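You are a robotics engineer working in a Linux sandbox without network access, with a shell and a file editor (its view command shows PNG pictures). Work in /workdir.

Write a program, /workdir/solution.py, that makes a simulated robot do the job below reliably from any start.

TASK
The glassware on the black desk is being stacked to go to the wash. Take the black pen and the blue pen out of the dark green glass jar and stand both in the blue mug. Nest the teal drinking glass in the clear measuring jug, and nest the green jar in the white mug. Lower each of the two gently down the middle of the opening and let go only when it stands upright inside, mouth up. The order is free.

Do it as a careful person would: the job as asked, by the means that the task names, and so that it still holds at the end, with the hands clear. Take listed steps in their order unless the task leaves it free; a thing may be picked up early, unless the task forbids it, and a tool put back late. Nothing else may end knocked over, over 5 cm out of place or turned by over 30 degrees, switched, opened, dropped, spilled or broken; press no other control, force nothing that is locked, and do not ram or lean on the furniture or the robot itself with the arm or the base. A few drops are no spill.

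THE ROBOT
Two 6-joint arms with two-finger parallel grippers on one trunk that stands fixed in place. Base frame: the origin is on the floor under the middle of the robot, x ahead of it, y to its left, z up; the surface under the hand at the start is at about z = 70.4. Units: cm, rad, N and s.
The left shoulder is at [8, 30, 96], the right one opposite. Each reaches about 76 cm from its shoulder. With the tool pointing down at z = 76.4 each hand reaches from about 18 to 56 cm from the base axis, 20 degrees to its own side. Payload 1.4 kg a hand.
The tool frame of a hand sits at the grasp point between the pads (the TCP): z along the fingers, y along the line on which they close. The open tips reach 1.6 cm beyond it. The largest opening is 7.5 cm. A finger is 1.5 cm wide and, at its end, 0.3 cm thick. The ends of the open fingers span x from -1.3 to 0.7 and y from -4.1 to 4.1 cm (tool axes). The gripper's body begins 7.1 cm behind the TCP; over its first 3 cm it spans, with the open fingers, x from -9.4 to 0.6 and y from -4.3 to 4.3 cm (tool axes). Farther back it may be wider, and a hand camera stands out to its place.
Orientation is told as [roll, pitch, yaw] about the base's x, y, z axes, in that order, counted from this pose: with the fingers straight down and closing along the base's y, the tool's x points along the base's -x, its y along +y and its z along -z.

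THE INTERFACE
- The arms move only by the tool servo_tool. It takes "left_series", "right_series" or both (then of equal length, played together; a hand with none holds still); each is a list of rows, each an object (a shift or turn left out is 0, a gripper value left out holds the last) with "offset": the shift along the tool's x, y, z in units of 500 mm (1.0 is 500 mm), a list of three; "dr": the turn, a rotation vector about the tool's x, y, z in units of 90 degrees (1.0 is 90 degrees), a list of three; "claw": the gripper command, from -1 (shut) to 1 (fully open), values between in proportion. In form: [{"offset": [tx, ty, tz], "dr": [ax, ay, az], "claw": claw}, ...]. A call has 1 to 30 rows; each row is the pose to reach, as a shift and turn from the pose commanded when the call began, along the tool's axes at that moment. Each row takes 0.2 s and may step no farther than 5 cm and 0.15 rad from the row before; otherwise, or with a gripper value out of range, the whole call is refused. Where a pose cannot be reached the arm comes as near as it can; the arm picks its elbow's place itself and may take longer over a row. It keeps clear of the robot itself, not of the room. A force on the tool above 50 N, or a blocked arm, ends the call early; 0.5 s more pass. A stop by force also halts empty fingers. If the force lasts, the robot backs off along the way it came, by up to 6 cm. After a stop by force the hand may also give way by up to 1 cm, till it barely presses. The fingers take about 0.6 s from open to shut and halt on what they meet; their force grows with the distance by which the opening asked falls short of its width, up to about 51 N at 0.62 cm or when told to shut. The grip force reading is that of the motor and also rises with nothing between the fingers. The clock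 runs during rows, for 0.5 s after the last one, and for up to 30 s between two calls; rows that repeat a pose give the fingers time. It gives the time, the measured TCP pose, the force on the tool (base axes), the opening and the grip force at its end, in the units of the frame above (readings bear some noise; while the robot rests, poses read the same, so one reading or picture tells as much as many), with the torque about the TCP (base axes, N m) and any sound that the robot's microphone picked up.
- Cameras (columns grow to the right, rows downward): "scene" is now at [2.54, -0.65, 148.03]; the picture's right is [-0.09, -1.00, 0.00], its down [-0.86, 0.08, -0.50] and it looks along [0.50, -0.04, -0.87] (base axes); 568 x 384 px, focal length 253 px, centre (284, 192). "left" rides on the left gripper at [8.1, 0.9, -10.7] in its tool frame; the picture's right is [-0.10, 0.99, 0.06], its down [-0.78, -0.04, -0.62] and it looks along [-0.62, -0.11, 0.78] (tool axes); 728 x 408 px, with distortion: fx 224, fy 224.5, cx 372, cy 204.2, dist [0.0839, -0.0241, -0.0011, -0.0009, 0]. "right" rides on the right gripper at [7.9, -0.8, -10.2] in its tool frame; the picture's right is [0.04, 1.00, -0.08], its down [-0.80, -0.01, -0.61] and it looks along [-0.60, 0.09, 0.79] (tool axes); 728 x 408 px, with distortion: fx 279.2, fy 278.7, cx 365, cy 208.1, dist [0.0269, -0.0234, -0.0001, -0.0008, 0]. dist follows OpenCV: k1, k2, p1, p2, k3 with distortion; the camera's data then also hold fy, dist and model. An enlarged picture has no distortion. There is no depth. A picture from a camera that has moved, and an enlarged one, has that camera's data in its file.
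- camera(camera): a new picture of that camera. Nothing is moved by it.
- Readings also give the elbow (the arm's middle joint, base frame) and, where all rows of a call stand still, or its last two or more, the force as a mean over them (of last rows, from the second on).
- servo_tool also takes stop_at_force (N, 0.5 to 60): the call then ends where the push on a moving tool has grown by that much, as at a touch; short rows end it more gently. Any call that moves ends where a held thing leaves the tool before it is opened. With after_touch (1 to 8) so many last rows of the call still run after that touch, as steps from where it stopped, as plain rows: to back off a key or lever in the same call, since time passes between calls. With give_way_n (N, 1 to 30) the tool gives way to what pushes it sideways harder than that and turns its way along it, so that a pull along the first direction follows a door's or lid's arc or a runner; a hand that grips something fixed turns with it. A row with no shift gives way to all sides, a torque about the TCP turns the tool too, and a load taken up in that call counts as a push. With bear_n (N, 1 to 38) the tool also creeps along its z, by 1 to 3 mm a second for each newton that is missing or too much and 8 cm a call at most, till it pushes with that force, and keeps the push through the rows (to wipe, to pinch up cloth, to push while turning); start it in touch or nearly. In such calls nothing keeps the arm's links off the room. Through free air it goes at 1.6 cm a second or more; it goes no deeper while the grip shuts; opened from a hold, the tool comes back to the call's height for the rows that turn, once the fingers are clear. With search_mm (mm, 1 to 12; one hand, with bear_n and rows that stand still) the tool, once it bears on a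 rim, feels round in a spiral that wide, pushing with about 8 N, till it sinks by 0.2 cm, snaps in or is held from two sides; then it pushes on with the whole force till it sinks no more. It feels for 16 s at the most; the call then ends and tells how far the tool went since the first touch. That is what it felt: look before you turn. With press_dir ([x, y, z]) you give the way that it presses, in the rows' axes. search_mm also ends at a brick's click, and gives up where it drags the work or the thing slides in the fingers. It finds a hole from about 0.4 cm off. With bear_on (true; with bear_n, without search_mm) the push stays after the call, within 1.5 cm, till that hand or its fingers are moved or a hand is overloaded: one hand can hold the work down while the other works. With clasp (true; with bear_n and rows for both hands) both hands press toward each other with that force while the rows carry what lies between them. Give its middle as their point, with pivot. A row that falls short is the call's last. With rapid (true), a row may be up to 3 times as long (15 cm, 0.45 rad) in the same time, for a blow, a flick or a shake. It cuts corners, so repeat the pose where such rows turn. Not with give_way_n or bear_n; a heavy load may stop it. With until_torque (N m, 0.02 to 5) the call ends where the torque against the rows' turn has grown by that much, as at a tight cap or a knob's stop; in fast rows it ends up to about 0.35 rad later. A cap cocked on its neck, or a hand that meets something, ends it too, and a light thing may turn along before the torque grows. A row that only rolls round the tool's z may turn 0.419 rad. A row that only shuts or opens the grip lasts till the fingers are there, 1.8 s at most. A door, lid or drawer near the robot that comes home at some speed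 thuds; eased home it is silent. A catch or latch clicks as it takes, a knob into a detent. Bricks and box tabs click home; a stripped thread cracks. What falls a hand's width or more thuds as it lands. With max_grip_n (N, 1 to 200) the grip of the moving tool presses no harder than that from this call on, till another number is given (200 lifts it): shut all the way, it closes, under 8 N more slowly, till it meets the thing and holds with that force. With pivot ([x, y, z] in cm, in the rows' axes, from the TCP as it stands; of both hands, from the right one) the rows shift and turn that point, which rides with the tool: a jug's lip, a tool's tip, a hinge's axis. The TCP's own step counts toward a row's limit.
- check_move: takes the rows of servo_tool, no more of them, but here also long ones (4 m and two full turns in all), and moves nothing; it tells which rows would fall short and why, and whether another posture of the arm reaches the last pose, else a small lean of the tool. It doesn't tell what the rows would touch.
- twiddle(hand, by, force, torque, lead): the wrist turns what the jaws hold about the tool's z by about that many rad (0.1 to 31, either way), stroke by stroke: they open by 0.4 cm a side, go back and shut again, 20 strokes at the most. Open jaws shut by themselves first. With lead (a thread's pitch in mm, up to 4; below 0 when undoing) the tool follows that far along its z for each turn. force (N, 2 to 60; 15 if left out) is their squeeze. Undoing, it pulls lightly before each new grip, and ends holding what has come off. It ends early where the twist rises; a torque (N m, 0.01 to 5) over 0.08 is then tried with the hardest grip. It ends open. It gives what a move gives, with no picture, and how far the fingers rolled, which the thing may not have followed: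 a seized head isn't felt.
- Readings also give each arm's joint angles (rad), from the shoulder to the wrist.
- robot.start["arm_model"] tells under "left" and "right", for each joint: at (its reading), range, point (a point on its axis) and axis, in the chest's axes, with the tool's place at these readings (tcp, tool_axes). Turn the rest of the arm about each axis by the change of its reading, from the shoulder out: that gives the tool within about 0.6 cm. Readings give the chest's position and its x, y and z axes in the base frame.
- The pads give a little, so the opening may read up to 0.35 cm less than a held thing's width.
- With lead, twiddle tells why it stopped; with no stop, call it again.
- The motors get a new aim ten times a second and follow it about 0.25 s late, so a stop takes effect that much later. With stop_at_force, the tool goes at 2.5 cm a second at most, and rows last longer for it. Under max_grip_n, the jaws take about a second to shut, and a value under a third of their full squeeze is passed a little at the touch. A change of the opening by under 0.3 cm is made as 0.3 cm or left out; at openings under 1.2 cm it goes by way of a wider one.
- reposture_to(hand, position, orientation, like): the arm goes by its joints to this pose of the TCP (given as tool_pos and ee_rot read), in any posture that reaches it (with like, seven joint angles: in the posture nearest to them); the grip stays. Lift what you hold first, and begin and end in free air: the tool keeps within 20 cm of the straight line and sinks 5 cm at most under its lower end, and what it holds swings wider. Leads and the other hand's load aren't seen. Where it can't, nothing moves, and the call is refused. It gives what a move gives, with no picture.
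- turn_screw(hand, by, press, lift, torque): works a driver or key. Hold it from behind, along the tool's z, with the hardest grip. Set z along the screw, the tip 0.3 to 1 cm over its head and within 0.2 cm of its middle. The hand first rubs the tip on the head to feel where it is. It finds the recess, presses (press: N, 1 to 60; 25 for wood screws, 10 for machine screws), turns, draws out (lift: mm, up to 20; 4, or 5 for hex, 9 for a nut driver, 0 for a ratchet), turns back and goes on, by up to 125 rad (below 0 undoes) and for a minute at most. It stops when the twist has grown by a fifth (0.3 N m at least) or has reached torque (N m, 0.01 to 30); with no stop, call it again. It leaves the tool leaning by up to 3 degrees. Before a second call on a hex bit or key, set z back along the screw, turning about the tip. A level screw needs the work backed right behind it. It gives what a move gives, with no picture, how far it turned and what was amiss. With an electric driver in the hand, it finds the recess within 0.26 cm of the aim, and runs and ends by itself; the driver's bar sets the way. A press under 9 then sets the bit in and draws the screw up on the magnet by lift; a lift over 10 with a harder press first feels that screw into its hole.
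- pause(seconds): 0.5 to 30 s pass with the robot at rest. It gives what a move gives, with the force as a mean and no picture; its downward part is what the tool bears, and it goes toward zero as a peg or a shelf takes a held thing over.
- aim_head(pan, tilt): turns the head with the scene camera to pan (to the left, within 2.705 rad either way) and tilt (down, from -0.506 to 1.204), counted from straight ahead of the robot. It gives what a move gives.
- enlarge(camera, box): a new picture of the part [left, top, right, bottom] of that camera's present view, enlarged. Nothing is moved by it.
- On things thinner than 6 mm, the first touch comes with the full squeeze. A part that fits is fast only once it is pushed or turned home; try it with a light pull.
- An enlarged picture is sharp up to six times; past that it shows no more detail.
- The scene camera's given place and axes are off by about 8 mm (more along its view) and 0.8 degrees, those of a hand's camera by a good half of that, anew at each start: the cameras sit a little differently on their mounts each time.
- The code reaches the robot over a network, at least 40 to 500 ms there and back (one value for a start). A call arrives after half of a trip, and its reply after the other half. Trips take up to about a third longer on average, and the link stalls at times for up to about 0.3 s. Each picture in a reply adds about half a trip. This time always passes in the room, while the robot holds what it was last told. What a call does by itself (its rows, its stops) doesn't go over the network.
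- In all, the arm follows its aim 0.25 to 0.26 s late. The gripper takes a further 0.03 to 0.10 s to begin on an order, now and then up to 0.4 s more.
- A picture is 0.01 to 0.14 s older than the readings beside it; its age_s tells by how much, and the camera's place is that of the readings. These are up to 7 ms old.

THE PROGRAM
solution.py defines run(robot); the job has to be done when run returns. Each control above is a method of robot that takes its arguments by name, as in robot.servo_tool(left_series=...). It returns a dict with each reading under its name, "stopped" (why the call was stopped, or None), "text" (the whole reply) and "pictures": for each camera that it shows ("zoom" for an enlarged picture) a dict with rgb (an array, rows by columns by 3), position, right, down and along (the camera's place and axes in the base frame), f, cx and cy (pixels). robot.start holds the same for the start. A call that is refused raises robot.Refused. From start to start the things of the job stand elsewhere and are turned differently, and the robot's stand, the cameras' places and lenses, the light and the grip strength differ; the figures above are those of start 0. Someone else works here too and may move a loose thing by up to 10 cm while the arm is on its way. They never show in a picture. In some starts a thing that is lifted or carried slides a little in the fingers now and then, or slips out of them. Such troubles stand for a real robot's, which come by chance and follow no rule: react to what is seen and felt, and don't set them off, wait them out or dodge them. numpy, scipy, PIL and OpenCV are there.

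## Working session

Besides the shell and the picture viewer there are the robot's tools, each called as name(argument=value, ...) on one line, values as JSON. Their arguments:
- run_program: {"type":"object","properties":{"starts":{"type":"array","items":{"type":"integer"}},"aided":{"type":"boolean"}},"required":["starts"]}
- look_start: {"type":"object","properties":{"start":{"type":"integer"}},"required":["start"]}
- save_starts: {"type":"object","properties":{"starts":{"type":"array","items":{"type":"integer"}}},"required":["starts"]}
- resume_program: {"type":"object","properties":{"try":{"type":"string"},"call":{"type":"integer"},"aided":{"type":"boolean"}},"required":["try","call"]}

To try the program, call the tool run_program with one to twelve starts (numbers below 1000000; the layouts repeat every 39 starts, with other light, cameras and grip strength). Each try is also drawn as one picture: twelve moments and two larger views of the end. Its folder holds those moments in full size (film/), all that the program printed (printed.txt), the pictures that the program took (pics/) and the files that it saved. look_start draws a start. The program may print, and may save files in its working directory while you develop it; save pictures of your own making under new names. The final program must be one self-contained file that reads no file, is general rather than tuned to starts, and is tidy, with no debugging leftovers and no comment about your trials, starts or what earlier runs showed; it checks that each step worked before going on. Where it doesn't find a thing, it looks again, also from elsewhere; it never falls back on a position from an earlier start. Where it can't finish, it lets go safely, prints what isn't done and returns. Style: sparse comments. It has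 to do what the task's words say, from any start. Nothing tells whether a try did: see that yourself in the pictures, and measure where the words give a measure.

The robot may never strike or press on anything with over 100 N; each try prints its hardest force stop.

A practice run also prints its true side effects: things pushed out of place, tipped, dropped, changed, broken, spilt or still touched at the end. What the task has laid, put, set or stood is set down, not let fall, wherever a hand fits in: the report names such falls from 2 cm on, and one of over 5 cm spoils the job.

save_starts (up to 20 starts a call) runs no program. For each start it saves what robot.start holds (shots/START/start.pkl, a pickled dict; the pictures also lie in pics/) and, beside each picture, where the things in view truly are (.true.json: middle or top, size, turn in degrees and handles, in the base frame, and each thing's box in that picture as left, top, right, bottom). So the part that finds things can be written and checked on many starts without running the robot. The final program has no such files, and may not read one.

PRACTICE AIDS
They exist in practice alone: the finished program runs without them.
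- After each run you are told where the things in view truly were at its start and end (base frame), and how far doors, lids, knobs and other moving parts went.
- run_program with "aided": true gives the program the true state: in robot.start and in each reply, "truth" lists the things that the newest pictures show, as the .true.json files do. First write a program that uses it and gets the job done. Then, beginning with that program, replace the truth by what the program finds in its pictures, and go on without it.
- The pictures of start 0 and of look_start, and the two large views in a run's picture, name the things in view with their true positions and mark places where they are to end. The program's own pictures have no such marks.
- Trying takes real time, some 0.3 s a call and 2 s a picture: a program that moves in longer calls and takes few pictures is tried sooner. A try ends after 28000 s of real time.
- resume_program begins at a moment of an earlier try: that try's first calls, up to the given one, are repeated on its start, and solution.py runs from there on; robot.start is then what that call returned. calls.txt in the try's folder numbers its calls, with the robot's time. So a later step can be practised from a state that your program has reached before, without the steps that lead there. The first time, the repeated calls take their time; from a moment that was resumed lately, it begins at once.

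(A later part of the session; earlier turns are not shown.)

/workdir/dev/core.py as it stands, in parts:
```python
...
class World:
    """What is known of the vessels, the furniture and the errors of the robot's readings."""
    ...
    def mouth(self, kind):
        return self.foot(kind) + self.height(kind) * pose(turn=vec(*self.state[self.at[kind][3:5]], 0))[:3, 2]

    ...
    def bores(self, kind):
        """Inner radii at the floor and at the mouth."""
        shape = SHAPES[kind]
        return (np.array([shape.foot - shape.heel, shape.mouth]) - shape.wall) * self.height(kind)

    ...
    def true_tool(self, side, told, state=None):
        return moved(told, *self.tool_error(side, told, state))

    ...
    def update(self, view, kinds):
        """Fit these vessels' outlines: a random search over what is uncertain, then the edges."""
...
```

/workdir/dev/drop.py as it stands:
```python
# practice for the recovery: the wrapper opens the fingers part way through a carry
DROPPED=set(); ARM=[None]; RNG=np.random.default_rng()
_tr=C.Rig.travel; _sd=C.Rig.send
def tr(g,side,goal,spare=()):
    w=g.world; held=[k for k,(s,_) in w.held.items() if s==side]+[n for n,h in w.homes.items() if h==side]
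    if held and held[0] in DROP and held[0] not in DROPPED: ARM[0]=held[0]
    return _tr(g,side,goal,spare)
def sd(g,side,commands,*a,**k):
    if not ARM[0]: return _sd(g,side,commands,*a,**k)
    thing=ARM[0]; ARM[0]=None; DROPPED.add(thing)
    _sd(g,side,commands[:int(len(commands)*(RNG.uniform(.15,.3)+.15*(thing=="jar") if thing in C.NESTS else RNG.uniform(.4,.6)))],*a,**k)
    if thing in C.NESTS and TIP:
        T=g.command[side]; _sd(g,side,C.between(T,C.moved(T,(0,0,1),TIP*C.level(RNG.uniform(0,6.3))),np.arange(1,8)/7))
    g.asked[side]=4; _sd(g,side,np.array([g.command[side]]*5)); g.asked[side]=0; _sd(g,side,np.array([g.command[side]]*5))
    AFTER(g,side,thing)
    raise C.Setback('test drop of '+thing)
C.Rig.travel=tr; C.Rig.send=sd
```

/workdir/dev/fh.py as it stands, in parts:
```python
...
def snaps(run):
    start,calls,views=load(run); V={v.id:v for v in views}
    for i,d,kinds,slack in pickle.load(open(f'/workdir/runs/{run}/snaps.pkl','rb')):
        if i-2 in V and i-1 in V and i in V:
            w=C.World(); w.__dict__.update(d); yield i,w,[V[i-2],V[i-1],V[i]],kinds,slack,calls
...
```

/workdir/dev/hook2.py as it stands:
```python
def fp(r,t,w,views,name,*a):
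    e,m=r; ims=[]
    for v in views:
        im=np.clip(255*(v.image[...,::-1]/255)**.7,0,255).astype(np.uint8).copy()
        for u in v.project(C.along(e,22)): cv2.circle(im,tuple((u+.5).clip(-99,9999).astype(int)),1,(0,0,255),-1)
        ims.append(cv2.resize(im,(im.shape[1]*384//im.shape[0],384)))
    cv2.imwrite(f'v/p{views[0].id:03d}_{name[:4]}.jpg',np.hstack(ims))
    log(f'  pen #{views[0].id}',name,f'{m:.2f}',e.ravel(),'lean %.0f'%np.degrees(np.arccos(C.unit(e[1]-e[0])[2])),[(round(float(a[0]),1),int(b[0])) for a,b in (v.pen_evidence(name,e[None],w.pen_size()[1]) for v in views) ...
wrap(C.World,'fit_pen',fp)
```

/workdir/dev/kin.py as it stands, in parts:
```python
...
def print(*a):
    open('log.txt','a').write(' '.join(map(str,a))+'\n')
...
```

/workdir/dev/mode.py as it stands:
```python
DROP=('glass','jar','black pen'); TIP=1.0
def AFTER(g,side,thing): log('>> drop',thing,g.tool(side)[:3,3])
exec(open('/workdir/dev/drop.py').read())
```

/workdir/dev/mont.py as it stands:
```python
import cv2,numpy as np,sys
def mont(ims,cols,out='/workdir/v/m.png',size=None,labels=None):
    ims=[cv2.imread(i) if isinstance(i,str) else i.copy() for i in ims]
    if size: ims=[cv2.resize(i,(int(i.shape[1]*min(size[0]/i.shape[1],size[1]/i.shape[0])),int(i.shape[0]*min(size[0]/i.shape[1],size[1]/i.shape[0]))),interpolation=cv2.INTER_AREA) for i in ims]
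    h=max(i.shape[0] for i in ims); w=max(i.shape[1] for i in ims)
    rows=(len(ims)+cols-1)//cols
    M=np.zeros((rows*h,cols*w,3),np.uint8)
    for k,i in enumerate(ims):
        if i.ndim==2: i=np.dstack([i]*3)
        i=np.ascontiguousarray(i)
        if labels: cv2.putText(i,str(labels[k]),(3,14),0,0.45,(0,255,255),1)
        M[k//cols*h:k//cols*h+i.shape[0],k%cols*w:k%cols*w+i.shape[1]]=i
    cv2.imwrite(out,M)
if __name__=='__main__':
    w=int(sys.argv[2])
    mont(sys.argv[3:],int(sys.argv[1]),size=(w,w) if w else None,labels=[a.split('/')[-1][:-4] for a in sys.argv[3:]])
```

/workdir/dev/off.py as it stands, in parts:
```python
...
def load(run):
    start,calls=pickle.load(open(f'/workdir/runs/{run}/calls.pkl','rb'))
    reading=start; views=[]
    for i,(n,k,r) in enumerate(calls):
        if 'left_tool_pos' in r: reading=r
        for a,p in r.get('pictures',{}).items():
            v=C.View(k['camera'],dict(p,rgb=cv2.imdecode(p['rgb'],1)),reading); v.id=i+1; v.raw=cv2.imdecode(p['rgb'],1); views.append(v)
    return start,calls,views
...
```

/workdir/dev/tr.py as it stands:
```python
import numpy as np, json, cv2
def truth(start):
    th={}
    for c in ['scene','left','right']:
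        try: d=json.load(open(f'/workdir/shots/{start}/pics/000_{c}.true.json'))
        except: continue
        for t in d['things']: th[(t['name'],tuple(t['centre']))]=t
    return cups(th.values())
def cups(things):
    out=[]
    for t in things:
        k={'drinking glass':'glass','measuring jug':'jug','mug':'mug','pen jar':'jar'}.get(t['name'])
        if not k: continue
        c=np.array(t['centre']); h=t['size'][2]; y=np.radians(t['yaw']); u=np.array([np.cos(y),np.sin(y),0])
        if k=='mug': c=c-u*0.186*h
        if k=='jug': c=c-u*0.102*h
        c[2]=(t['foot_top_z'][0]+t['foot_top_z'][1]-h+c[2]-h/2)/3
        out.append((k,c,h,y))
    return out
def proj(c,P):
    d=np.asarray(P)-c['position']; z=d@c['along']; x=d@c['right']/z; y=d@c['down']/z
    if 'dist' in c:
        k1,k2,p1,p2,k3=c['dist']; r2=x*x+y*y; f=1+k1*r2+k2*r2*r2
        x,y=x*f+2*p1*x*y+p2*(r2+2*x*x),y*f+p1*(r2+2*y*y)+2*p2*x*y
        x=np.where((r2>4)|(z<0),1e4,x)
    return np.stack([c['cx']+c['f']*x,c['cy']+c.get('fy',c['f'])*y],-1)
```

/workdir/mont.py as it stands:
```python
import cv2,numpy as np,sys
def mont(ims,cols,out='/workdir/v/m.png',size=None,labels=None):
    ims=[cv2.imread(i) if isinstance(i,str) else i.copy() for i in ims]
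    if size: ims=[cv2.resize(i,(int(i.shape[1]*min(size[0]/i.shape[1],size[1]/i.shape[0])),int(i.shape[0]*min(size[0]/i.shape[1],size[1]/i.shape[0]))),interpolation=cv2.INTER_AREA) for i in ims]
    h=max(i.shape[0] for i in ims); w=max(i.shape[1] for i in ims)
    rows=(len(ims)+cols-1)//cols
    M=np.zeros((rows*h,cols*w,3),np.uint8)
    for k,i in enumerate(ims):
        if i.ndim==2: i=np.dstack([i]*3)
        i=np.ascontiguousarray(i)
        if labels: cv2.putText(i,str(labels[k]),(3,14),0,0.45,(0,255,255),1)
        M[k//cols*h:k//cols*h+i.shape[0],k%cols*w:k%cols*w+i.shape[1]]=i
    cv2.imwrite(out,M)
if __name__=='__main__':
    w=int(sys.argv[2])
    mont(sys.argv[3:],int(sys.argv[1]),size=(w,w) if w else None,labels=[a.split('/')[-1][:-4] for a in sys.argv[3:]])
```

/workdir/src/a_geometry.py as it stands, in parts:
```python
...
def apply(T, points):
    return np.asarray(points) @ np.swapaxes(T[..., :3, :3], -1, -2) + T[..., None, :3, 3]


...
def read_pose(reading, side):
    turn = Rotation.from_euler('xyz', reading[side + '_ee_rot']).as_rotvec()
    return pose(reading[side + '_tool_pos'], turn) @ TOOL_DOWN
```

```bash
cd /workdir; cat dev/hook.py; cat dev/lg.sh; cat dev/tl.py; ls runs/026_start31 runs/026_start31/v | head -150 | tr '\n' ' '; sh dev/lg.sh 026_start31 225 295 200 | grep -v -e nudge -e 'obs #' | cut -c1-200 | head -90
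```

```text
"""Development wrapper: logs the program's steps and saves annotated views."""
import sys,time,pickle,traceback,numpy as np,cv2,os,copy
sys.path.insert(0,'/workdir/dev')
import core as C
np.set_printoptions(precision=2,suppress=True,linewidth=200)
LOG=[]; N=[0]; CALLS=[]; RIG=[]
def log(*a): LOG.append(' '.join(map(str,a))); open('log.txt','a').write(LOG[-1]+'\n')
def draw(w,v):
    im=np.clip(255*(v.image[...,::-1]/255)**.7,0,255).astype(np.uint8).copy()
    im[v.covered>.5]//=np.array([1,1,2],np.uint8)
    for k in v.frames:
        t=w.trace(v,k)
        if len(t.part):
            d,n,c=v.edges(t,3)
            for u,g in zip(t.pixels,(c>0)&(abs(d)<1.3*n)): cv2.circle(im,tuple((u+.5).astype(int)),2,(0,255,0) if g else (0,0,255),-1)
    return im
def wrap(cls,name,after):
    if not hasattr(cls,name): return
    f=getattr(cls,name)
    def g(*a,**k):
        t=time.process_time(); r=f(*a,**k); after(r,time.process_time()-t,*a,**k); return r
    setattr(cls,name,g)
def vinit(r,t,v,*a): v.id=len(CALLS)
wrap(C.View,'__init__',vinit)
def obs(r,t,w,v,kinds=None):
    os.makedirs('v',exist_ok=True); cv2.imwrite(f'v/{v.id:03d}.jpg',draw(w,v))
    log(f'  obs #{v.id}',v.camera,f'f{v.focal:.0f}',' '.join(f'{k}:{s:.2f}/{n}' for k,(s,n) in v.matches.items()),f'desk {w.desk:.2f}',*([np.round(w.state[w.at[v.camera,'rest']]/w.RESIDUAL,1)] if v.camera!='scene' else []),f'{t:.1f}s')
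wrap(C.World,'observe',obs)
wrap(C.World,'candidates',lambda r,t,w,v,k,l=0:log(f'  cand #{v.id}',k,[np.r_[f[:2],h,l*C.bearing(a)].round(1).tolist() for f,a,h in r[:3]],f'{t:.1f}s'))
wrap(C.World,'adopt',lambda r,t,w,v,k,*p:log('  adopt',k,r))
wrap(C.World,'fit_mount',lambda r,t,w,s,v:log('  mount',s,w.mounts[s]))
def state(w): return ' '.join(f'{k}{np.r_[w.foot(k),w.height(k)]}' for k in w.known)
def syn(r,t,w,v):
    log('SYNTH',r and (w.synth[:3,3],C.turn_of(w.synth)[2].round(2)),f'{t:.1f}s',state(w))
wrap(C.World,'fit_synth',syn)
wrap(C.Planner,'route',lambda r,t,p,a,b,*x,**k:log('  route',p.side,a[:3,3].round(0),*[x[:3,3].round(0) for x in r],'head %.2f pitch %.2f'%(C.bearing(b[:3,1])-np.pi/2,np.arccos(-b[2,2])),f'{t:.1f}s'))
wrap(C.Rig,'settle',lambda r,t,g,s,goal,*a:log(f'  settled #{len(CALLS)}',s,C.difference(g.tool(s),goal)[0],np.degrees(C.difference(g.tool(s),goal)[1]).round(1),'F',g.reading[s+'_wrist_force']))
wrap(C.Rig,'grip',lambda r,t,g,s,o,**k:log(f'  grip #{len(CALLS)}',s,round(o,2),'->',g.opening(s),g.reading[s+'_grip_force']))
wrap(C.Rig,'__init__',lambda r,t,g,*a:RIG.append(g))
C.print=lambda *a:log(f'>> #{len(CALLS)}',*a); C.log=lambda *a:log(f' . #{len(CALLS)}',*a)
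if os.path.exists('/workdir/dev/hook2.py'): exec(open('/workdir/dev/hook2.py').read())
SNAPS=[]; JOB=[]; JOBS={}
wrap(C.Job,'__init__',lambda r,t,j,*a:JOB.append(j))
_rec=C.Job.recover
def _r(j):
    rig={k:v for k,v in j.rig.__dict__.items() if k not in('robot','world')}
    JOBS[len(CALLS)]=pickle.dumps((j.world.__dict__,rig,{k:v for k,v in j.__dict__.items() if k not in('rig','world','troubles')})); log(f' . #{len(CALLS)} saved job')
    return _rec(j)
C.Job.recover=_r
def restore(run,call):
    w,r,d=pickle.loads(pickle.load(open(f'/workdir/runs/{run}/jobs.pkl','rb'))[call])
    def init(j,robot):
        j.rig=C.Rig.__new__(C.Rig); j.rig.__dict__.update(r); j.world=j.rig.world=C.World(); j.world.__dict__.update(w); j.rig.robot=robot
        j.troubles=(C.Setback,robot.Refused); j.__dict__.update(d); RIG.append(j.rig); JOB.append(j)
    C.Job.__init__=init; C.Rig.survey=lambda s:None
if os.path.exists('/workdir/dev/mode.py'): exec(open('/workdir/dev/mode.py').read())
_cf=C.World.confirm
def _g(w,views,kinds,slack): SNAPS.append((len(CALLS),copy.deepcopy(w.__dict__),list(kinds),slack)); return _cf(w,views,kinds,slack)
C.World.confirm=_g
class Proxy:
    def __init__(s,r): s.r=r; s.start=r.start; s.Refused=r.Refused
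    def __getattr__(s,n):
        def f(**k):
            r=getattr(s.r,n)(**k); c=dict(r); c['pictures']={a:dict(p,rgb=cv2.imencode('.png',p['rgb'])[1]) for a,p in r.get('pictures',{}).items()}; CALLS.append((n,k,c))
            if r.get('stopped'): log(f'!! #{len(CALLS)} stopped',r['stopped'])
            for l in r['text'].split('\n'):
                if 'sound' in l or 'heard' in l: log(f'!! #{len(CALLS)}',l)
            return r
        return f
def run(robot):
    t=time.time()
    try: C.run(Proxy(robot))
    except Exception: log(traceback.format_exc()); print(traceback.format_exc()[-200:])
    if RIG: log('END',state(RIG[0].world),f'real {time.time()-t:.0f}s')
    print('\n'.join(l[:90] for l in LOG if l[:2] in('>>','!!'))[-200:])
    pickle.dump(JOBS,open('jobs.pkl','wb'))
    pickle.dump(SNAPS,open('snaps.pkl','wb'))
    pickle.dump((robot.start,CALLS),open('calls.pkl','wb'))
#!/bin/sh
# lg.sh run from to
awk -v a=$2 -v b=$3 '{ if (match($0,/#[0-9]+/)) n=substr($0,RSTART+1,RLENGTH-1)+0; if (n>=a && n<=b) print }' /workdir/runs/$1/log.txt | sed 's/ desk / d/; s/ [0-9.]*s$//; s/  */ /g; s/\[ /[/g; s/ \]/]/g; s/0\.\([0-9]\)\([0-9]\)\//.\1\2\//g' | cut -c1-${4:-190}
"""timeline of true places: tl.py run [names]"""
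import sys,pickle,numpy as np
start,calls=pickle.load(open(f'/workdir/runs/{sys.argv[1]}/calls.pkl','rb')); names=sys.argv[2:] or ['mug','measuring jug']; seen=[]
for i,c in enumerate(calls):
    if not c[2].get('pictures'): continue
    for t in c[2].get('truth',[]):
        if t['name'] in names:
            p=np.r_[t['centre'],t.get('yaw',0)/15]
            if not any(n==t['name'] and np.linalg.norm(p-q)<.5 for n,q in seen): seen.append((t['name'],p)); print(i+1,t['name'],t['centre'],t.get('yaw'),t.get('tilt'))
runs/026_start31: calls.pkl calls.txt film film.png jobs.pkl log.txt pics printed.txt snaps.pkl solution.py v  runs/026_start31/v: 007.jpg 008.jpg 009.jpg 010.jpg 011.jpg 012.jpg 016.jpg 018.jpg 020.jpg 022.jpg 025.jpg 027.jpg 029.jpg 031.jpg 035.jpg 036.jpg 037.jpg 038.jpg 039.jpg 040.jpg 042.jpg 043.jpg 044.jpg 055.jpg 056.jpg 057.jpg 058.jpg 059.jpg 060.jpg 070.jpg 071.jpg 072.jpg 073.jpg 074.jpg 075.jpg 077.jpg 078.jpg 079.jpg 080.jpg 081.jpg 082.jpg 083.jpg 086.jpg 089.jpg 090.jpg 091.jpg 111.jpg 112.jpg 113.jpg 114.jpg 115.jpg 116.jpg 119.jpg 121.jpg 122.jpg 123.jpg 135.jpg 136.jpg 137.jpg 139.jpg 140.jpg 141.jpg 153.jpg 154.jpg 155.jpg 156.jpg 157.jpg 158.jpg 160.jpg 161.jpg 162.jpg 173.jpg 174.jpg 175.jpg 176.jpg 177.jpg 178.jpg 181.jpg 182.jpg 183.jpg 185.jpg 186.jpg 187.jpg 191.jpg 192.jpg 193.jpg 197.jpg 198.jpg 199.jpg 204.jpg 205.jpg 206.jpg 211.jpg 212.jpg 213.jpg 217.jpg 218.jpg 219.jpg 225.jpg 226.jpg 227.jpg 229.jpg 231.jpg 232.jpg 233.jpg 235.jpg 236.jpg 237.jpg 239.jpg 241.jpg 244.jpg 245.jpg 246.jpg 261.jpg 262.jpg 263.jpg 265.jpg 266.jpg 267.jpg 269.jpg 271.jpg 273.jpg 274.jpg 275.jpg 287.jpg 288.jpg 289.jpg 292.jpg 293.jpg 294.jpg 306.jpg 307.jpg 308.jpg 310.jpg 311.jpg 312.jpg  route left [26. 24. 106.] [27. 26. 106.] [27. 29. 106.] [27.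 30. 106.] head -0.80 pitch 0.72
 route left [27. 30. 106.] [27. 31. 106.] [27. 31. 106.] [27. 32. 106.] head -0.53 pitch 0.51
 route right [27. -26. 106.] [27. -28. 106.] [27. -30. 106.] [27. -32. 106.] head 0.62 pitch 0.77
 route left [27. 32. 106.] [33. 25. 102.] [47. 12. 95.] [50. 11. 94.] head -0.28 pitch 0.61
 route left [50. 12. 95.] [49. 10. 95.] [48. 9. 95.] [48. 7. 94.] head 0.02 pitch 0.64
 pen #235 blue pen 0.71 [64.5 9.35 71.48 62.1 5.89 84.2] lean 18 [(11.2, 14), (9.2, 12), (10.0, 13), (10.3, 13), (9.5, 12)]
 pen #235 black pen 0.46 [62.49 7.77 71.48 62.22 4.76 84.53] lean 13 [(5.3, 12), (4.6, 12), (4.6, 12), (5.7, 12), (7.7, 12)]
 . #241 plan blue pen left 94.3 [0.6 0.8 1.1 0. 0.42]
 . #241 plan black pen left 86.2 [0.3 1.1 1.9 0.15 0.79]
 . #241 plan blue pen right 737.3 [0.45 1. 1.1 0.15 0.91]
 . #241 plan black pen right 720.3 [-0.15 1.4 1.1 0.15 1.14]
 route left [48. 7. 95.] [55. 6. 93.] [56. 6. 92.] [62. 4. 87.] head -0.12 pitch 1.11
 settled #243 left [-0.09 -0.11 0.11] [0. -0.1 -0.2] F [-9.0, 5.5, 1.2]
 pen #246 black pen 0.59 [62.51 7.91 71.52 62.24 4.89 84.57] lean 13 [(8.9, 12)]
 settled #248 left [0.07 0.01 0.12] [-0.1 -0.3 0.2] F [4.6, -1.7, -1.0]
 . #249 descend [0.01 -0.07 0.1] [0.19 -0.38 1.19] [-0.1, 0.3, 2.9]
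 . #250 descend [0.01 0.16 -0.17] [0.21 -0.22 1.02] [0.6, -1.9, 1.7]
 . #251 descend [-0.09 0.01 -0.12] [0.12 -0.26 0.96] [0.7, -1.2, 1.2]
 settled #252 left [0.01 0. 0.24] [0.1 -0. -0.] F [-9.2, 5.2, 1.4]
 grip #253 left 0 -> 1.95 23.4
>> #253 the fingers missed the black pen
 . #253 saved job
 grip #254 left 0 -> 1.95 22.6
 grip #255 left 3.45 -> 3.44 0.0
 route left [62. 5. 89.] [50. 14. 94.] [38. 23. 100.] [27. 32. 106.] head -0.53 pitch 0.51
 grip #259 left 7.5 -> 7.44 0.0
 route right [27. -32. 106.] [27. -31. 106.] [27. -29. 106.] [27. -28. 106.] head 0.82 pitch 0.71
 route right [27. -28. 106.] [27. -29. 106.] [27. -31. 106.] [27. -32. 106.] head 0.62 pitch 0.77
 route left [27. 32. 106.] [28. 31. 105.] [39. 18. 99.] [50. 11. 94.] head -0.29 pitch 0.61
 route left [50. 12. 95.] [49. 10. 95.] [49. 9. 95.] [48. 7. 94.] head 0.01 pitch 0.64
 pen #265 blue pen 0.79 [64.35 8.82 71.52 60.5 5.82 84.] lean 21 [(9.7, 11), (8.5, 11), (9.3, 11), (9.5, 11), (8.8, 11)]
 pen #265 black pen 0.39 [62.32 7.69 71.52 64.15 4.29 84.35] lean 17 [(1.8, 11), (7.5, 11), (5.7, 12), (3.6, 12), (1.5, 11)]
 . #271 plan blue pen left 1.5 [-0.15 0.7 1.9 0. 0.72]
 . #271 plan black pen left 72.2 [-0.6 1.2 1.1 0.15 0.77]
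 . #271 plan blue pen right 647.1 [0.75 1. 1.5 0. 0.77]
 . #271 plan black pen right 1079.2 [-0. 1.5 1.1 0.3 1.29]
 route left [48. 7. 95.] [50. 7. 94.] [56. 6. 90.] [59. 6. 86.] head -0.54 pitch 0.88
 settled #272 left [0.16 0.01 -0.5] [0.1 -0.1 -0.3] F [-2.6, 1.3, 1.4]
 pen #275 blue pen 0.66 [64.37 8.91 71.44 60.52 5.91 83.91] lean 21 [(9.3, 11)]
 settled #277 left [-0.01 -0.09 0.11] [0.1 -0.1 0.2] F [2.7, -1.9, -1.0]
 . #278 descend [-0.11 -0.02 -0.22] [-0.06 -0.16 0.66] [-2.2, 0.0, 1.7]
 . #279 descend [0.12 -0.01 0.06] [0.1 -0.19 0.85] [2.2, -1.9, 1.7]
 . #280 descend [0.12 -0.11 0.04] [0.15 -0.35 0.83] [-0.8, -0.1, 2.2]
 settled #281 left [0. -0.08 0.05] [-0.1 -0. -0.1] F [1.1, -0.9, 0.1]
 grip #282 left 0 -> 0.99 26.5
 . #289 plan jar left 7.1 0.7 1 2.4 0.0
 . #289 plan jar right 622.4 1.15 -1 2.4 0.0
 . #289 stand 5.1 0.12 3.14 0.17
 route left [58. 4. 95.] [54. 8. 111.] [45. 14. 98.] [45. 16. 94.] head -0.19 pitch 0.86
 route right [27. -32. 106.] [27. -31. 106.] [27. -29. 106.] [27. -28. 106.] head 0.82 pitch 0.71
 . #294 confirm ['blue'] 0 (np.float64(0.6097560975609756), [])
 . #294 confirm ['blue'] 0.5 (np.float64(0.5797560975609756), [])
 . #294 confirm ['blue'] 1 (np.float64(0.5497560975609757), [])
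 pen #292 blue pen -0.12 [39.88 18.71 82.01 45.01 17.07 94.28] lean 24 [(3.3, 7), (2.7, 9), (-5.1, 11)]
 . #294 held pen -0.12373063551980554 [0. 0. -0. -0. 0. 0.] 0.99
```

```bash
cd /workdir/dev; export OMP_NUM_THREADS=1 OPENBLAS_NUM_THREADS=1; rm -f mode.py; R=../runs/026_start31/v; python3 mont.py 3 560 $R/p265_blue.jpg $R/p265_blac.jpg $R/275.jpg $R/287.jpg $R/288.jpg $R/289.jpg $R/292.jpg $R/293.jpg $R/294.jpg; cat hook2.py; python3 tl.py 026_start31 "black pen" "blue pen" "glass jar" jar pen | head -30
```

```text
def fp(r,t,w,views,name,*a):
    e,m=r; ims=[]
    for v in views:
        im=np.clip(255*(v.image[...,::-1]/255)**.7,0,255).astype(np.uint8).copy()
        for u in v.project(C.along(e,22)): cv2.circle(im,tuple((u+.5).clip(-99,9999).astype(int)),1,(0,0,255),-1)
        ims.append(cv2.resize(im,(im.shape[1]*384//im.shape[0],384)))
    cv2.imwrite(f'v/p{views[0].id:03d}_{name[:4]}.jpg',np.hstack(ims))
    log(f'  pen #{views[0].id}',name,f'{m:.2f}',e.ravel(),'lean %.0f'%np.degrees(np.arccos(C.unit(e[1]-e[0])[2])),[(round(float(a[0]),1),int(b[0])) for a,b in (v.pen_evidence(name,e[None],w.pen_size()[1]) for v in views)],f'{t:.1f}s')
wrap(C.World,'fit_pen',fp)
6 pen [62.7, 5.2, 78.0] -13.0 12
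6 pen [63.7, 6.6, 77.9] -19.0 18
261 pen [63.5, 5.5, 77.8] 12.0 21
261 pen [62.9, 6.6, 77.7] -20.0 24
287 pen [61.8, 2.9, 89.7] 10.0 22
287 pen [60.6, 4.0, 89.6] -3.0 24
292 pen [47.6, 15.5, 87.9] 19.0 23
292 pen [46.1, 16.1, 87.8] 22.0 10
306 pen [48.7, 16.5, 87.7] 57.0 39
306 pen [47.2, 15.9, 88.2] 24.0 12
310 pen [46.0, 16.5, 86.6] 58.0 42
310 pen [44.4, 16.0, 87.2] 22.0 10
325 pen [47.6, 16.5, 83.3] 62.0 36
325 pen [46.1, 15.5, 89.1] 23.0 14
329 pen [46.1, 14.9, 88.7] 16.0 13
```

View /workdir/v/m.png

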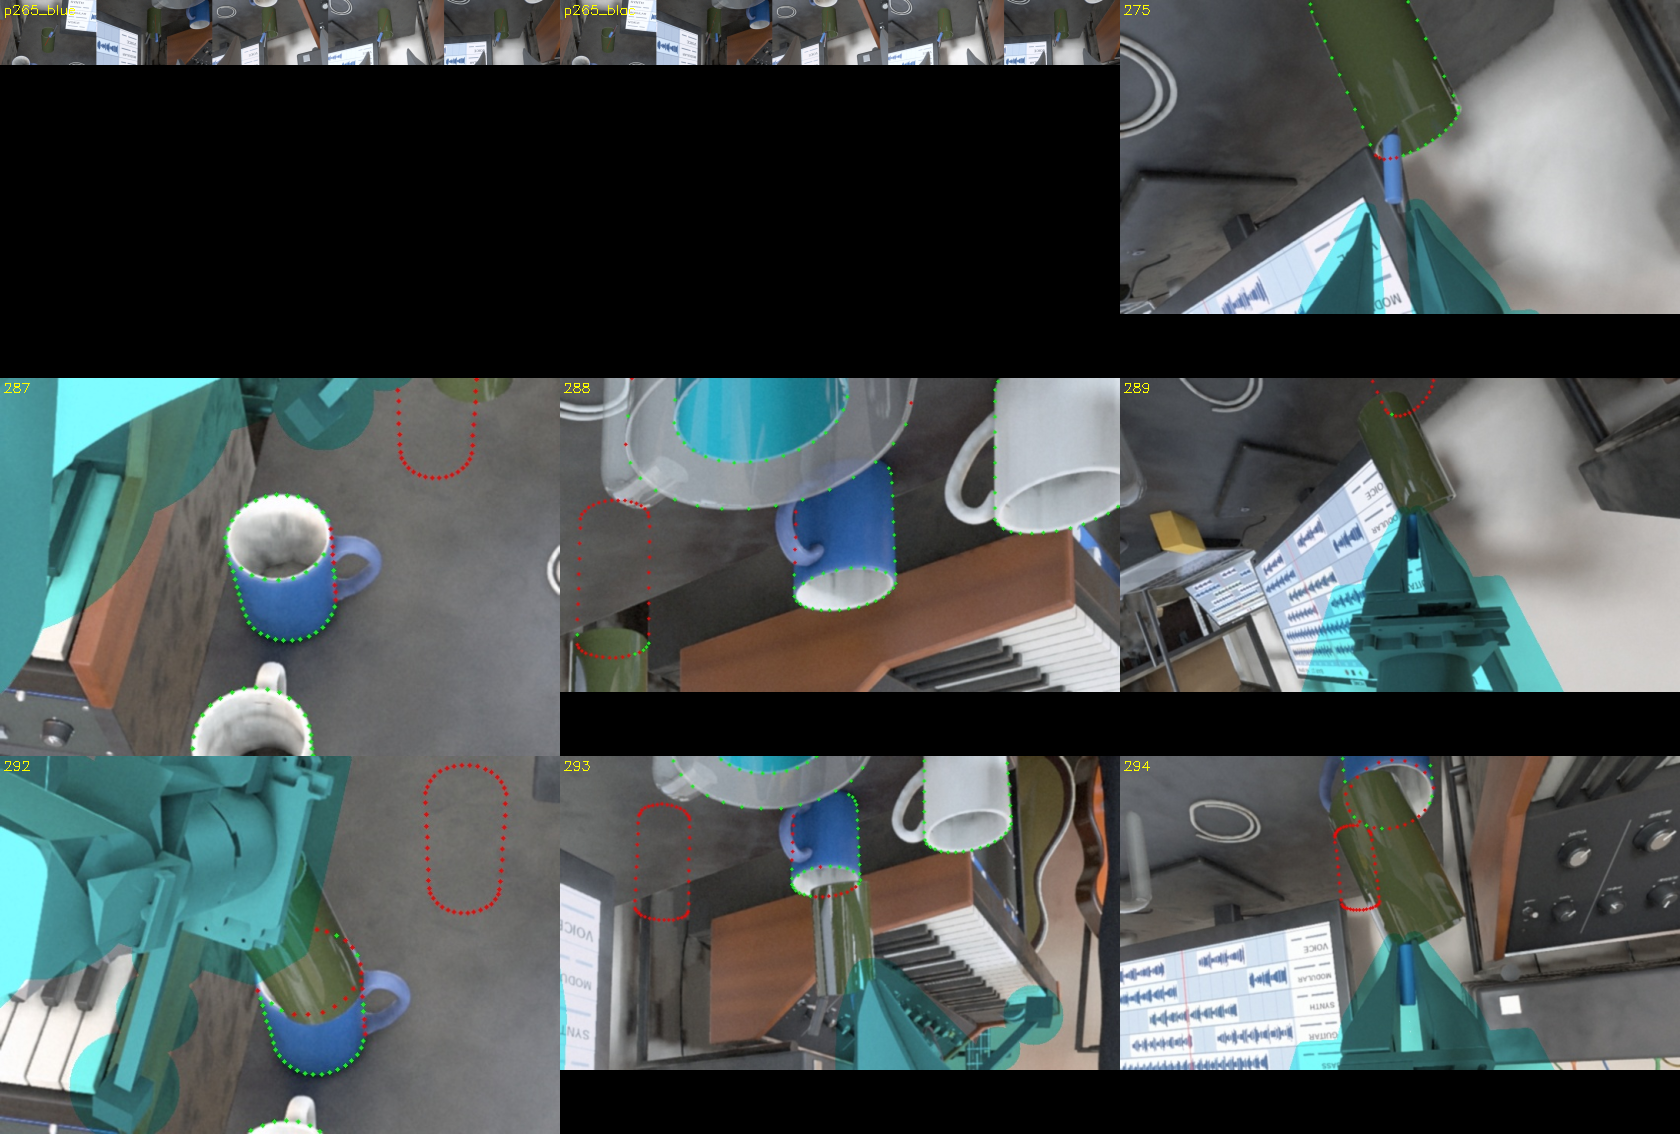

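```bash
cd /workdir/dev; cat off.py | head -30; python3 - <<'E'
import pickle,cv2,numpy as np
s,c=pickle.load(open('../runs/026_start31/calls.pkl','rb'))
ims=[]
for i in (239,241,246,271,275,289,293,294):
    p=c[i-1][2]['pictures']; p=list(p.values())[0]; im=cv2.imdecode(p['rgb'],1)[...,::-1]
    im=(255*(im/255)**.65).astype(np.uint8); im=cv2.resize(im,(728,408)).copy(); cv2.putText(im,str(i),(5,20),0,.7,(0,255,255)); ims.append(im)
cv2.imwrite('/workdir/v/m.png',np.vstack([np.hstack(ims[i:i+2]) for i in range(0,8,2)]))
for t in c[5][2]['truth']:
    if 'pen' in t['name'] or 'jar' in t['name']: print(t)
for i in range(281,288):
    r=c[i][2]; print(i+1,c[i][0],r.get('left_wrist_force'),r.get('left_tool_pos'))
E
```

```text
import sys,pickle,numpy as np,cv2
sys.path.insert(0,'/workdir/dev')
import core as C
from tr import truth
np.set_printoptions(precision=2,suppress=True,linewidth=200)
def load(run):
    start,calls=pickle.load(open(f'/workdir/runs/{run}/calls.pkl','rb'))
    reading=start; views=[]
    for i,(n,k,r) in enumerate(calls):
        if 'left_tool_pos' in r: reading=r
        for a,p in r.get('pictures',{}).items():
            v=C.View(k['camera'],dict(p,rgb=cv2.imdecode(p['rgb'],1)),reading); v.id=i+1; v.raw=cv2.imdecode(p['rgb'],1); views.append(v)
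    return start,calls,views
class End(BaseException): pass
class Replay:
    class Refused(Exception): pass
    def __init__(s,run,until=10**9):
        s.start,s.calls=pickle.load(open(f'/workdir/runs/{run}/calls.pkl','rb')); s.i=0; s.until=until
    def __getattr__(s,n):
        def f(**k):
            if s.i>=min(len(s.calls),s.until) or s.calls[s.i][0]!=n: raise End(s.i)
            r=dict(s.calls[s.i][2]); s.i+=1
            r['pictures']={a:dict(p,rgb=cv2.imdecode(p['rgb'],1)) for a,p in r['pictures'].items()}
            return r
        return f
class Lazy:
    def __init__(s,calls): s.calls=calls
    def __getitem__(s,i):
        n,k,r=s.calls[i-1]; reading=next(c[2] for c in s.calls[i-1::-1] if 'left_tool_pos' in c[2]); p=list(r['pictures'].values())[0]
        v=C.View(k['camera'],dict(p,rgb=cv2.imdecode(p['rgb'],1)),reading); v.id=i; return v
{'name': 'pen', 'centre': [62.7, 5.2, 78.0], 'size': [0.9, 0.9, 13.5], 'yaw': -13.0, 'tilt': 12, 'foot_top_z': [71.3, 84.7]}
{'name': 'pen', 'centre': [63.7, 6.6, 77.9], 'size': [0.9, 0.9, 13.5], 'yaw': -19.0, 'tilt': 18, 'foot_top_z': [71.3, 84.4]}
{'name': 'pen jar', 'centre': [63.7, 6.6, 75.9], 'size': [6.1, 6.0, 10.8], 'yaw': -13.0, 'tilt': 0, 'foot_top_z': [70.5, 81.3]}
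282 servo_tool [-1.9, 0.9, 0.4] [60.39, 5.93, 82.61]
283 servo_tool [0.7, 1.2, -4.8] [59.18, 5.77, 82.97]
284 servo_tool [0.9, -0.4, -3.7] [58.67, 4.84, 86.78]
285 servo_tool [1.9, -0.1, -3.7] [58.56, 4.31, 90.65]
286 servo_tool [6.9, -2.8, -1.8] [57.91, 3.21, 94.77]
287 enlarge None None
288 enlarge None None
```

View /workdir/v/m.png

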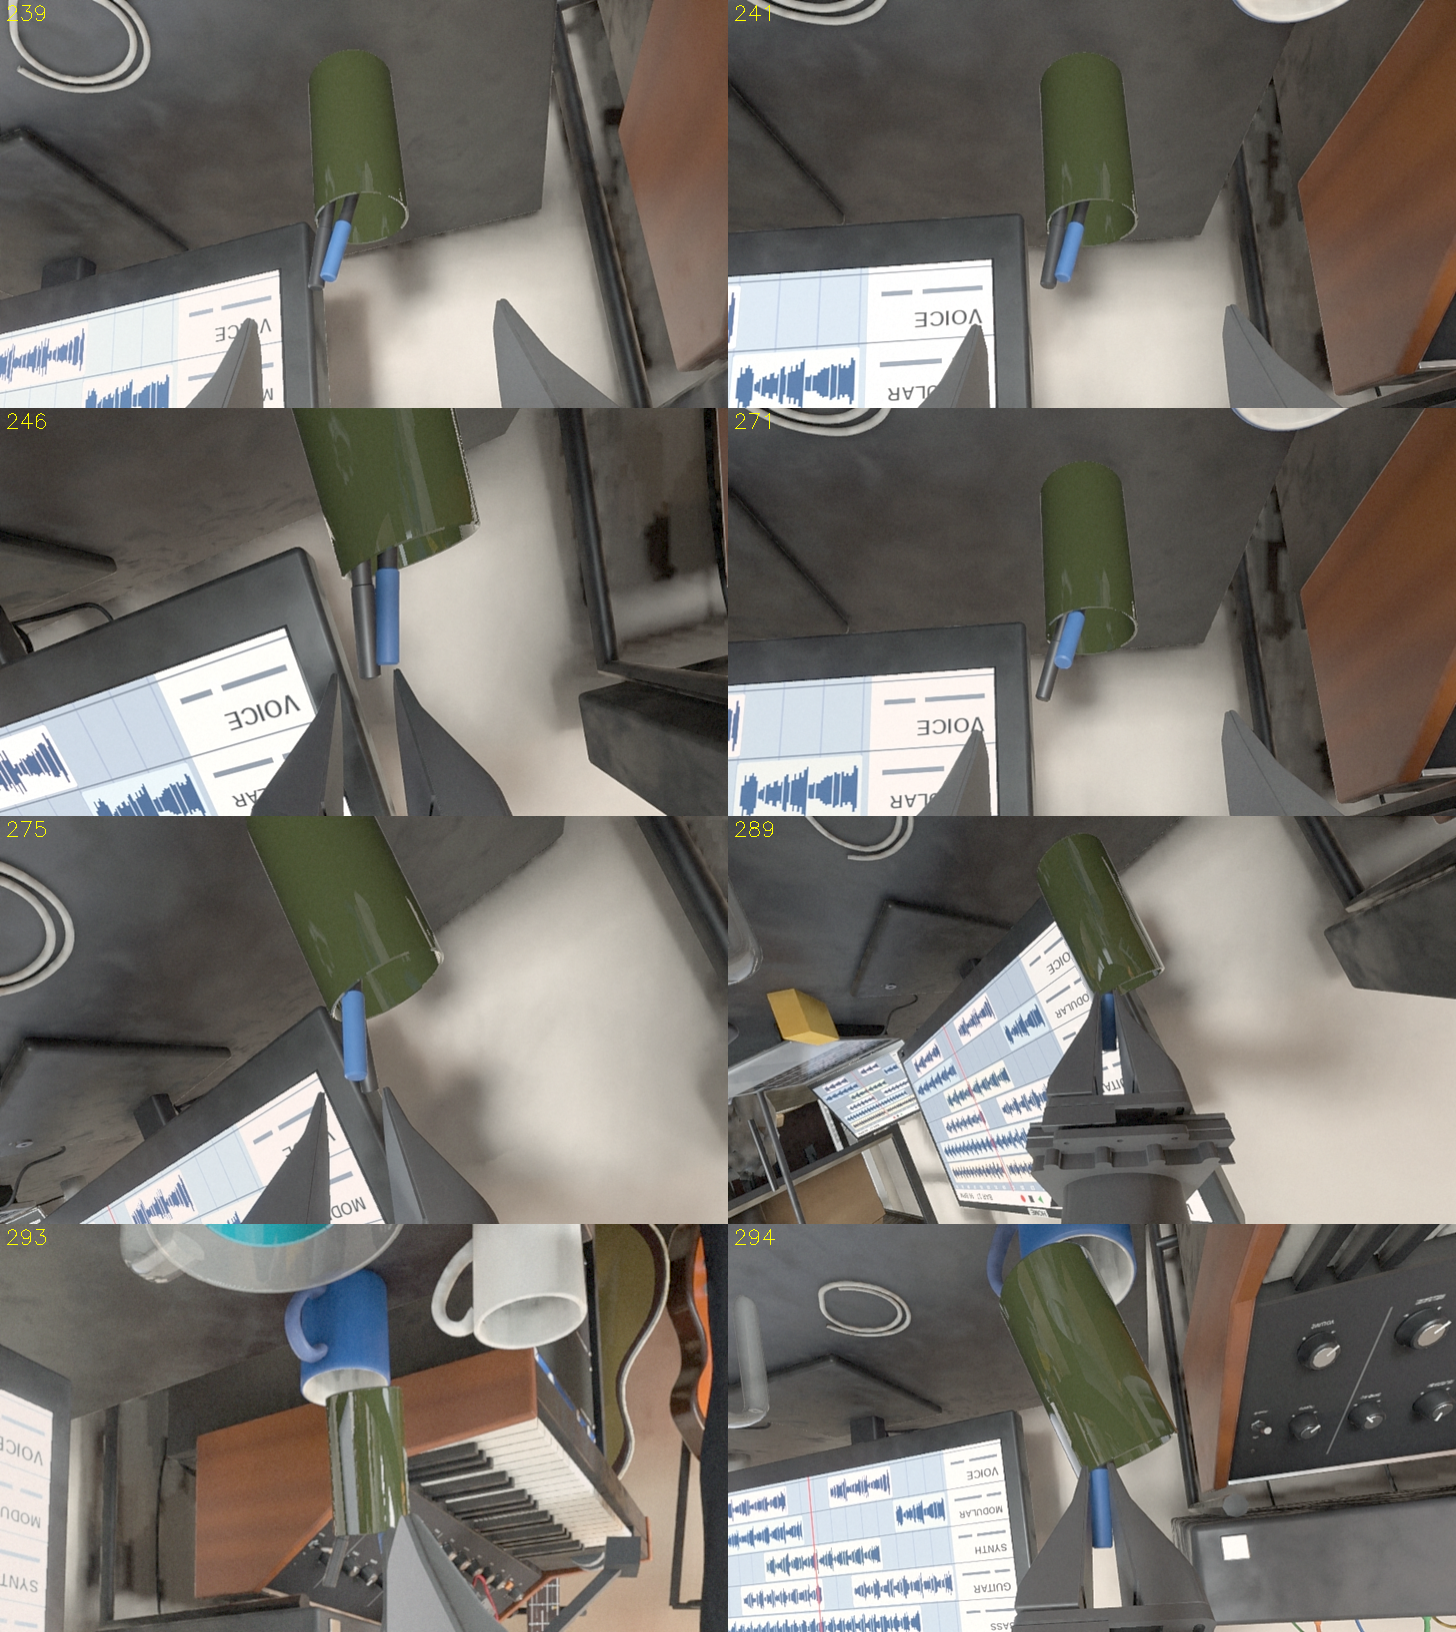

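```bash
cd /workdir/dev; export OMP_NUM_THREADS=1 OPENBLAS_NUM_THREADS=1; grep -n -A22 'def finger_edges' ../src/a_geometry.py; grep -n -A14 'def finger_hulls\|def finger_balls\|def body_balls\|def tool_pose' ../src/a_geometry.py | grep -v '^[0-9]*-$' | head -70; grep -n 'PEN_LENGTH\|Shape' -A1 ../src/a_geometry.py | head -20
python3 - <<'E'
import pickle,numpy as np,core as C
np.set_printoptions(precision=2,suppress=True,linewidth=200)
s,c=pickle.load(open('../runs/026_start31/calls.pkl','rb'))
sn=pickle.load(open('../runs/026_start31/snaps.pkl','rb'))
w=C.World(); w.__dict__.update([x for x in sn if x[0]>=287][0][1])
t=w.true_tool('left',C.read_pose(c[281][2],'left')); print(t, w.mouth('jar'), w.bores('jar'))
for t_ in c[272][2]['truth']:
    if 'pen' in t_['name']: print(t_)
for t_ in c[286][2]['truth']:
    if 'pen' in t_['name']: print(t_)
for x in (-1.3,-.5,.25,.7):
  for y in (-.65,.65):
    p=C.apply(t,np.array([[x,y,1.6]]))[0]-w.mouth('jar'); print(x,y,p,np.hypot(*p[:2]))
E
```

```text
220:def finger_edges(side):
221-    """Points and directions along the edges of the open fingers that their camera sees."""
222-    chain = [(-4.43, 0.19, -2.5), (-0.79, 0.05, 1.6), (0.46, 0.05, 1.6), (0.46, 0.3, 1.6),
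223-             (0.46, 0.79, -1.3), (0.46, 2.21, -4.6), (0.46, 2.47, -6)]
224-    lines = [(a, b, n, s) for s in (1, -1) for a, b, n in zip(chain, chain[1:], (10, 3, 1, 6, 8, 4))]
225-    lines.append(((0.46, 0, -6.25), (0.46, 2.47, -6.25), 8, -SIDES[side]))
226-    points, ways = [], []
227-    for a, b, n, s in lines:
228-        a, b = (np.array([a, b]) + (0, FULL_OPENING / 2, 0)) * (1, s, 1)
229-        points += [a + (b - a) * (i + 0.5) / n for i in range(n)]
230-        ways += [unit(b - a)] * n
231-    return np.array(points), np.array(ways)
232-
233-
234-def read_pose(reading, side):
235-    turn = Rotation.from_euler('xyz', reading[side + '_ee_rot']).as_rotvec()
236-    return pose(reading[side + '_tool_pos'], turn) @ TOOL_DOWN
237-
238-
106:def tool_pose(place, heading, pitch):
107-    return pose(place, vec(0, 0, heading)) @ pose(turn=vec(0, -np.asarray(pitch), 0)) @ TOOL_DOWN
110-def bearing(v):
111-    return np.arctan2(v[..., 1], v[..., 0])
114-def level(angle):
115-    return vec(np.cos(angle), np.sin(angle), 0)
118-def along(ends, count):
119-    """Evenly spaced points on segments."""
120-    parts = (np.arange(count)[:, None] + 0.5) / count
--
194:def finger_balls(opening):
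195-    rows = [(0.3, 1.3, 0.3), (-0.6, 1.3, 0.3), (0.2, 0, 0.35), (-1.7, 0, 0.35), (0.1, -1.4, 0.45),
196-            (-1.4, -1.4, 0.45), (-3, -1.4, 0.45), (-0.2, -3, 0.8), (-2.2, -3, 0.8), (-4.3, -3, 0.8)]
197-    return np.array([(x, s * (opening / 2 + r), z, r) for x, z, r in rows for s in (1, -1)])
200:def body_balls(side, T, opening):
201-    """Centres and radii of balls that cover the hand behind its fingers, and the arm."""
202-    wide = max(opening / 2 + 0.5, 2.1)
203-    hand = np.array([(x, y, -6.6, 2.3) for x in (-1.4, -4.4, -7.5) for y in (-wide, wide)]
204-                    + [(-4.4, 0, -10.5, 3.1), (-4.4, 0, -13.5, 3.1), (-8.5, 0, -9.3, 2.0),
205-                       (1, 0, -12.2, 1.4), (4, 0, -12.2, 1.6), (8.2, 0.9 * SIDES[side], -12.2, 2.3)])
206-    joints = posture(side, T).points
207-    links = [joints[..., [i], :] + (joints[..., [i + 1], :] - joints[..., [i], :]) * t
208-             for i in (1, 2) for t in (0, 0.2, 0.4, 0.6, 0.8)][2:]
209-    centres = np.concatenate([apply(T, hand[:, :3])] + links + [joints[..., 3:, :]], -2)
210-    return centres, np.r_[hand[:, 3], 4, 4, 5, 5.5, 5, 4, 3.5, 3.5, 4, 4.2, 3.5]
213:def finger_hulls(opening):
214-    corners = np.array([(0.5, 0, 1.6), (-0.9, 0, 1.6), (0.5, 0.3, 1.6), (0.5, 2.3, -4.6),
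215-                        (0.5, 2.5, -7), (0.5, 0, -7), (-9, 0, -6.2), (-9, 2.5, -6.2)])
216-    rail = [(x, y, z) for x in (0.6, -9.4) for y in (-4.5, 4.5) for z in (-6.1, -13)]
217-    return [(corners + (0, opening / 2, 0)) * (1, s, 1) for s in (1, -1)] + [np.array(rail)]
220-def finger_edges(side):
221-    """Points and directions along the edges of the open fingers that their camera sees."""
222-    chain = [(-4.43, 0.19, -2.5), (-0.79, 0.05, 1.6), (0.46, 0.05, 1.6), (0.46, 0.3, 1.6),
223-             (0.46, 0.79, -1.3), (0.46, 2.21, -4.6), (0.46, 2.47, -6)]
224-    lines = [(a, b, n, s) for s in (1, -1) for a, b, n in zip(chain, chain[1:], (10, 3, 1, 6, 8, 4))]
225-    lines.append(((0.46, 0, -6.25), (0.46, 2.47, -6.25), 8, -SIDES[side]))
226-    points, ways = [], []
227-    for a, b, n, s in lines:
24:Shape = namedtuple('Shape', 'mouth lip foot heel wall floor height')
25-SHAPES = {
26:    'glass': Shape(0.279, 0.008, 0.239, 0.022, 0.025, 0.075, 13.1),
27:    'blue': Shape(0.419, 0.014, 0.395, 0.044, 0.046, 0.105, 9.5),
28:    'white': Shape(0.421, 0.013, 0.402, 0.046, 0.046, 0.105, 9.5),
29:    'jar': Shape(0.271, 0.015, 0.264, 0.019, 0.020, 0.075, 12.0),
30:    'jug': Shape(0.407, 0.004, 0.321, 0.030, 0.020, 0.030, 14.6),
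31-}
--
40:PEN_LENGTH, PEN_RADIUS = 1.25, 0.04  # in jar heights
41-SYNTH_DESK = 77.6  # the synthesizer's measures hold for this desk height and scale with it
[[-0.45  0.48  0.75 60.48]
 [ 0.56  0.81 -0.18  6.68]
 [-0.69  0.34 -0.63 82.43]
 [ 0.    0.    0.    1.  ]] [63.51  7.36 81.45] [2.41 2.69]
{'name': 'pen', 'centre': [63.5, 5.5, 77.8], 'size': [0.9, 0.9, 13.5], 'yaw': 12.0, 'tilt': 21, 'foot_top_z': [71.3, 84.2]}
{'name': 'pen', 'centre': [62.9, 6.6, 77.7], 'size': [0.9, 0.9, 13.5], 'yaw': -20.0, 'tilt': 24, 'foot_top_z': [71.2, 84.1]}
{'name': 'pen jar', 'centre': [63.7, 6.4, 75.9], 'size': [6.1, 6.0, 10.8], 'yaw': -9.0, 'tilt': 0, 'foot_top_z': [70.5, 81.3]}
{'name': 'pen', 'centre': [61.8, 2.9, 89.7], 'size': [0.9, 0.9, 13.5], 'yaw': 10.0, 'tilt': 22, 'foot_top_z': [83.2, 96.2]}
{'name': 'pen', 'centre': [60.6, 4.0, 89.6], 'size': [0.9, 0.9, 13.5], 'yaw': -3.0, 'tilt': 24, 'foot_top_z': [83.2, 96.0]}
{'name': 'pen jar', 'centre': [61.5, 3.8, 87.8], 'size': [6.1, 6.0, 10.8], 'yaw': -11.0, 'tilt': 0, 'foot_top_z': [82.4, 93.3]}
-1.3 -0.65 [-1.56 -2.22  0.64] 2.7115690246720723
-1.3 0.65 [-0.93 -1.17  1.09] 1.4966320805122313
-0.5 -0.65 [-1.92 -1.77  0.09] 2.609961707947835
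-0.5 0.65 [-1.29 -0.72  0.54] 1.480998274976232
0.25 -0.65 [-2.26 -1.35 -0.43] 2.6284988368479443
0.25 0.65 [-1.63 -0.3   0.02] 1.6594372542277434
0.7 -0.65 [-2.46 -1.09 -0.74] 2.6921823860447516
0.7 0.65 [-1.84 -0.04 -0.3 ] 1.835901391759678
```

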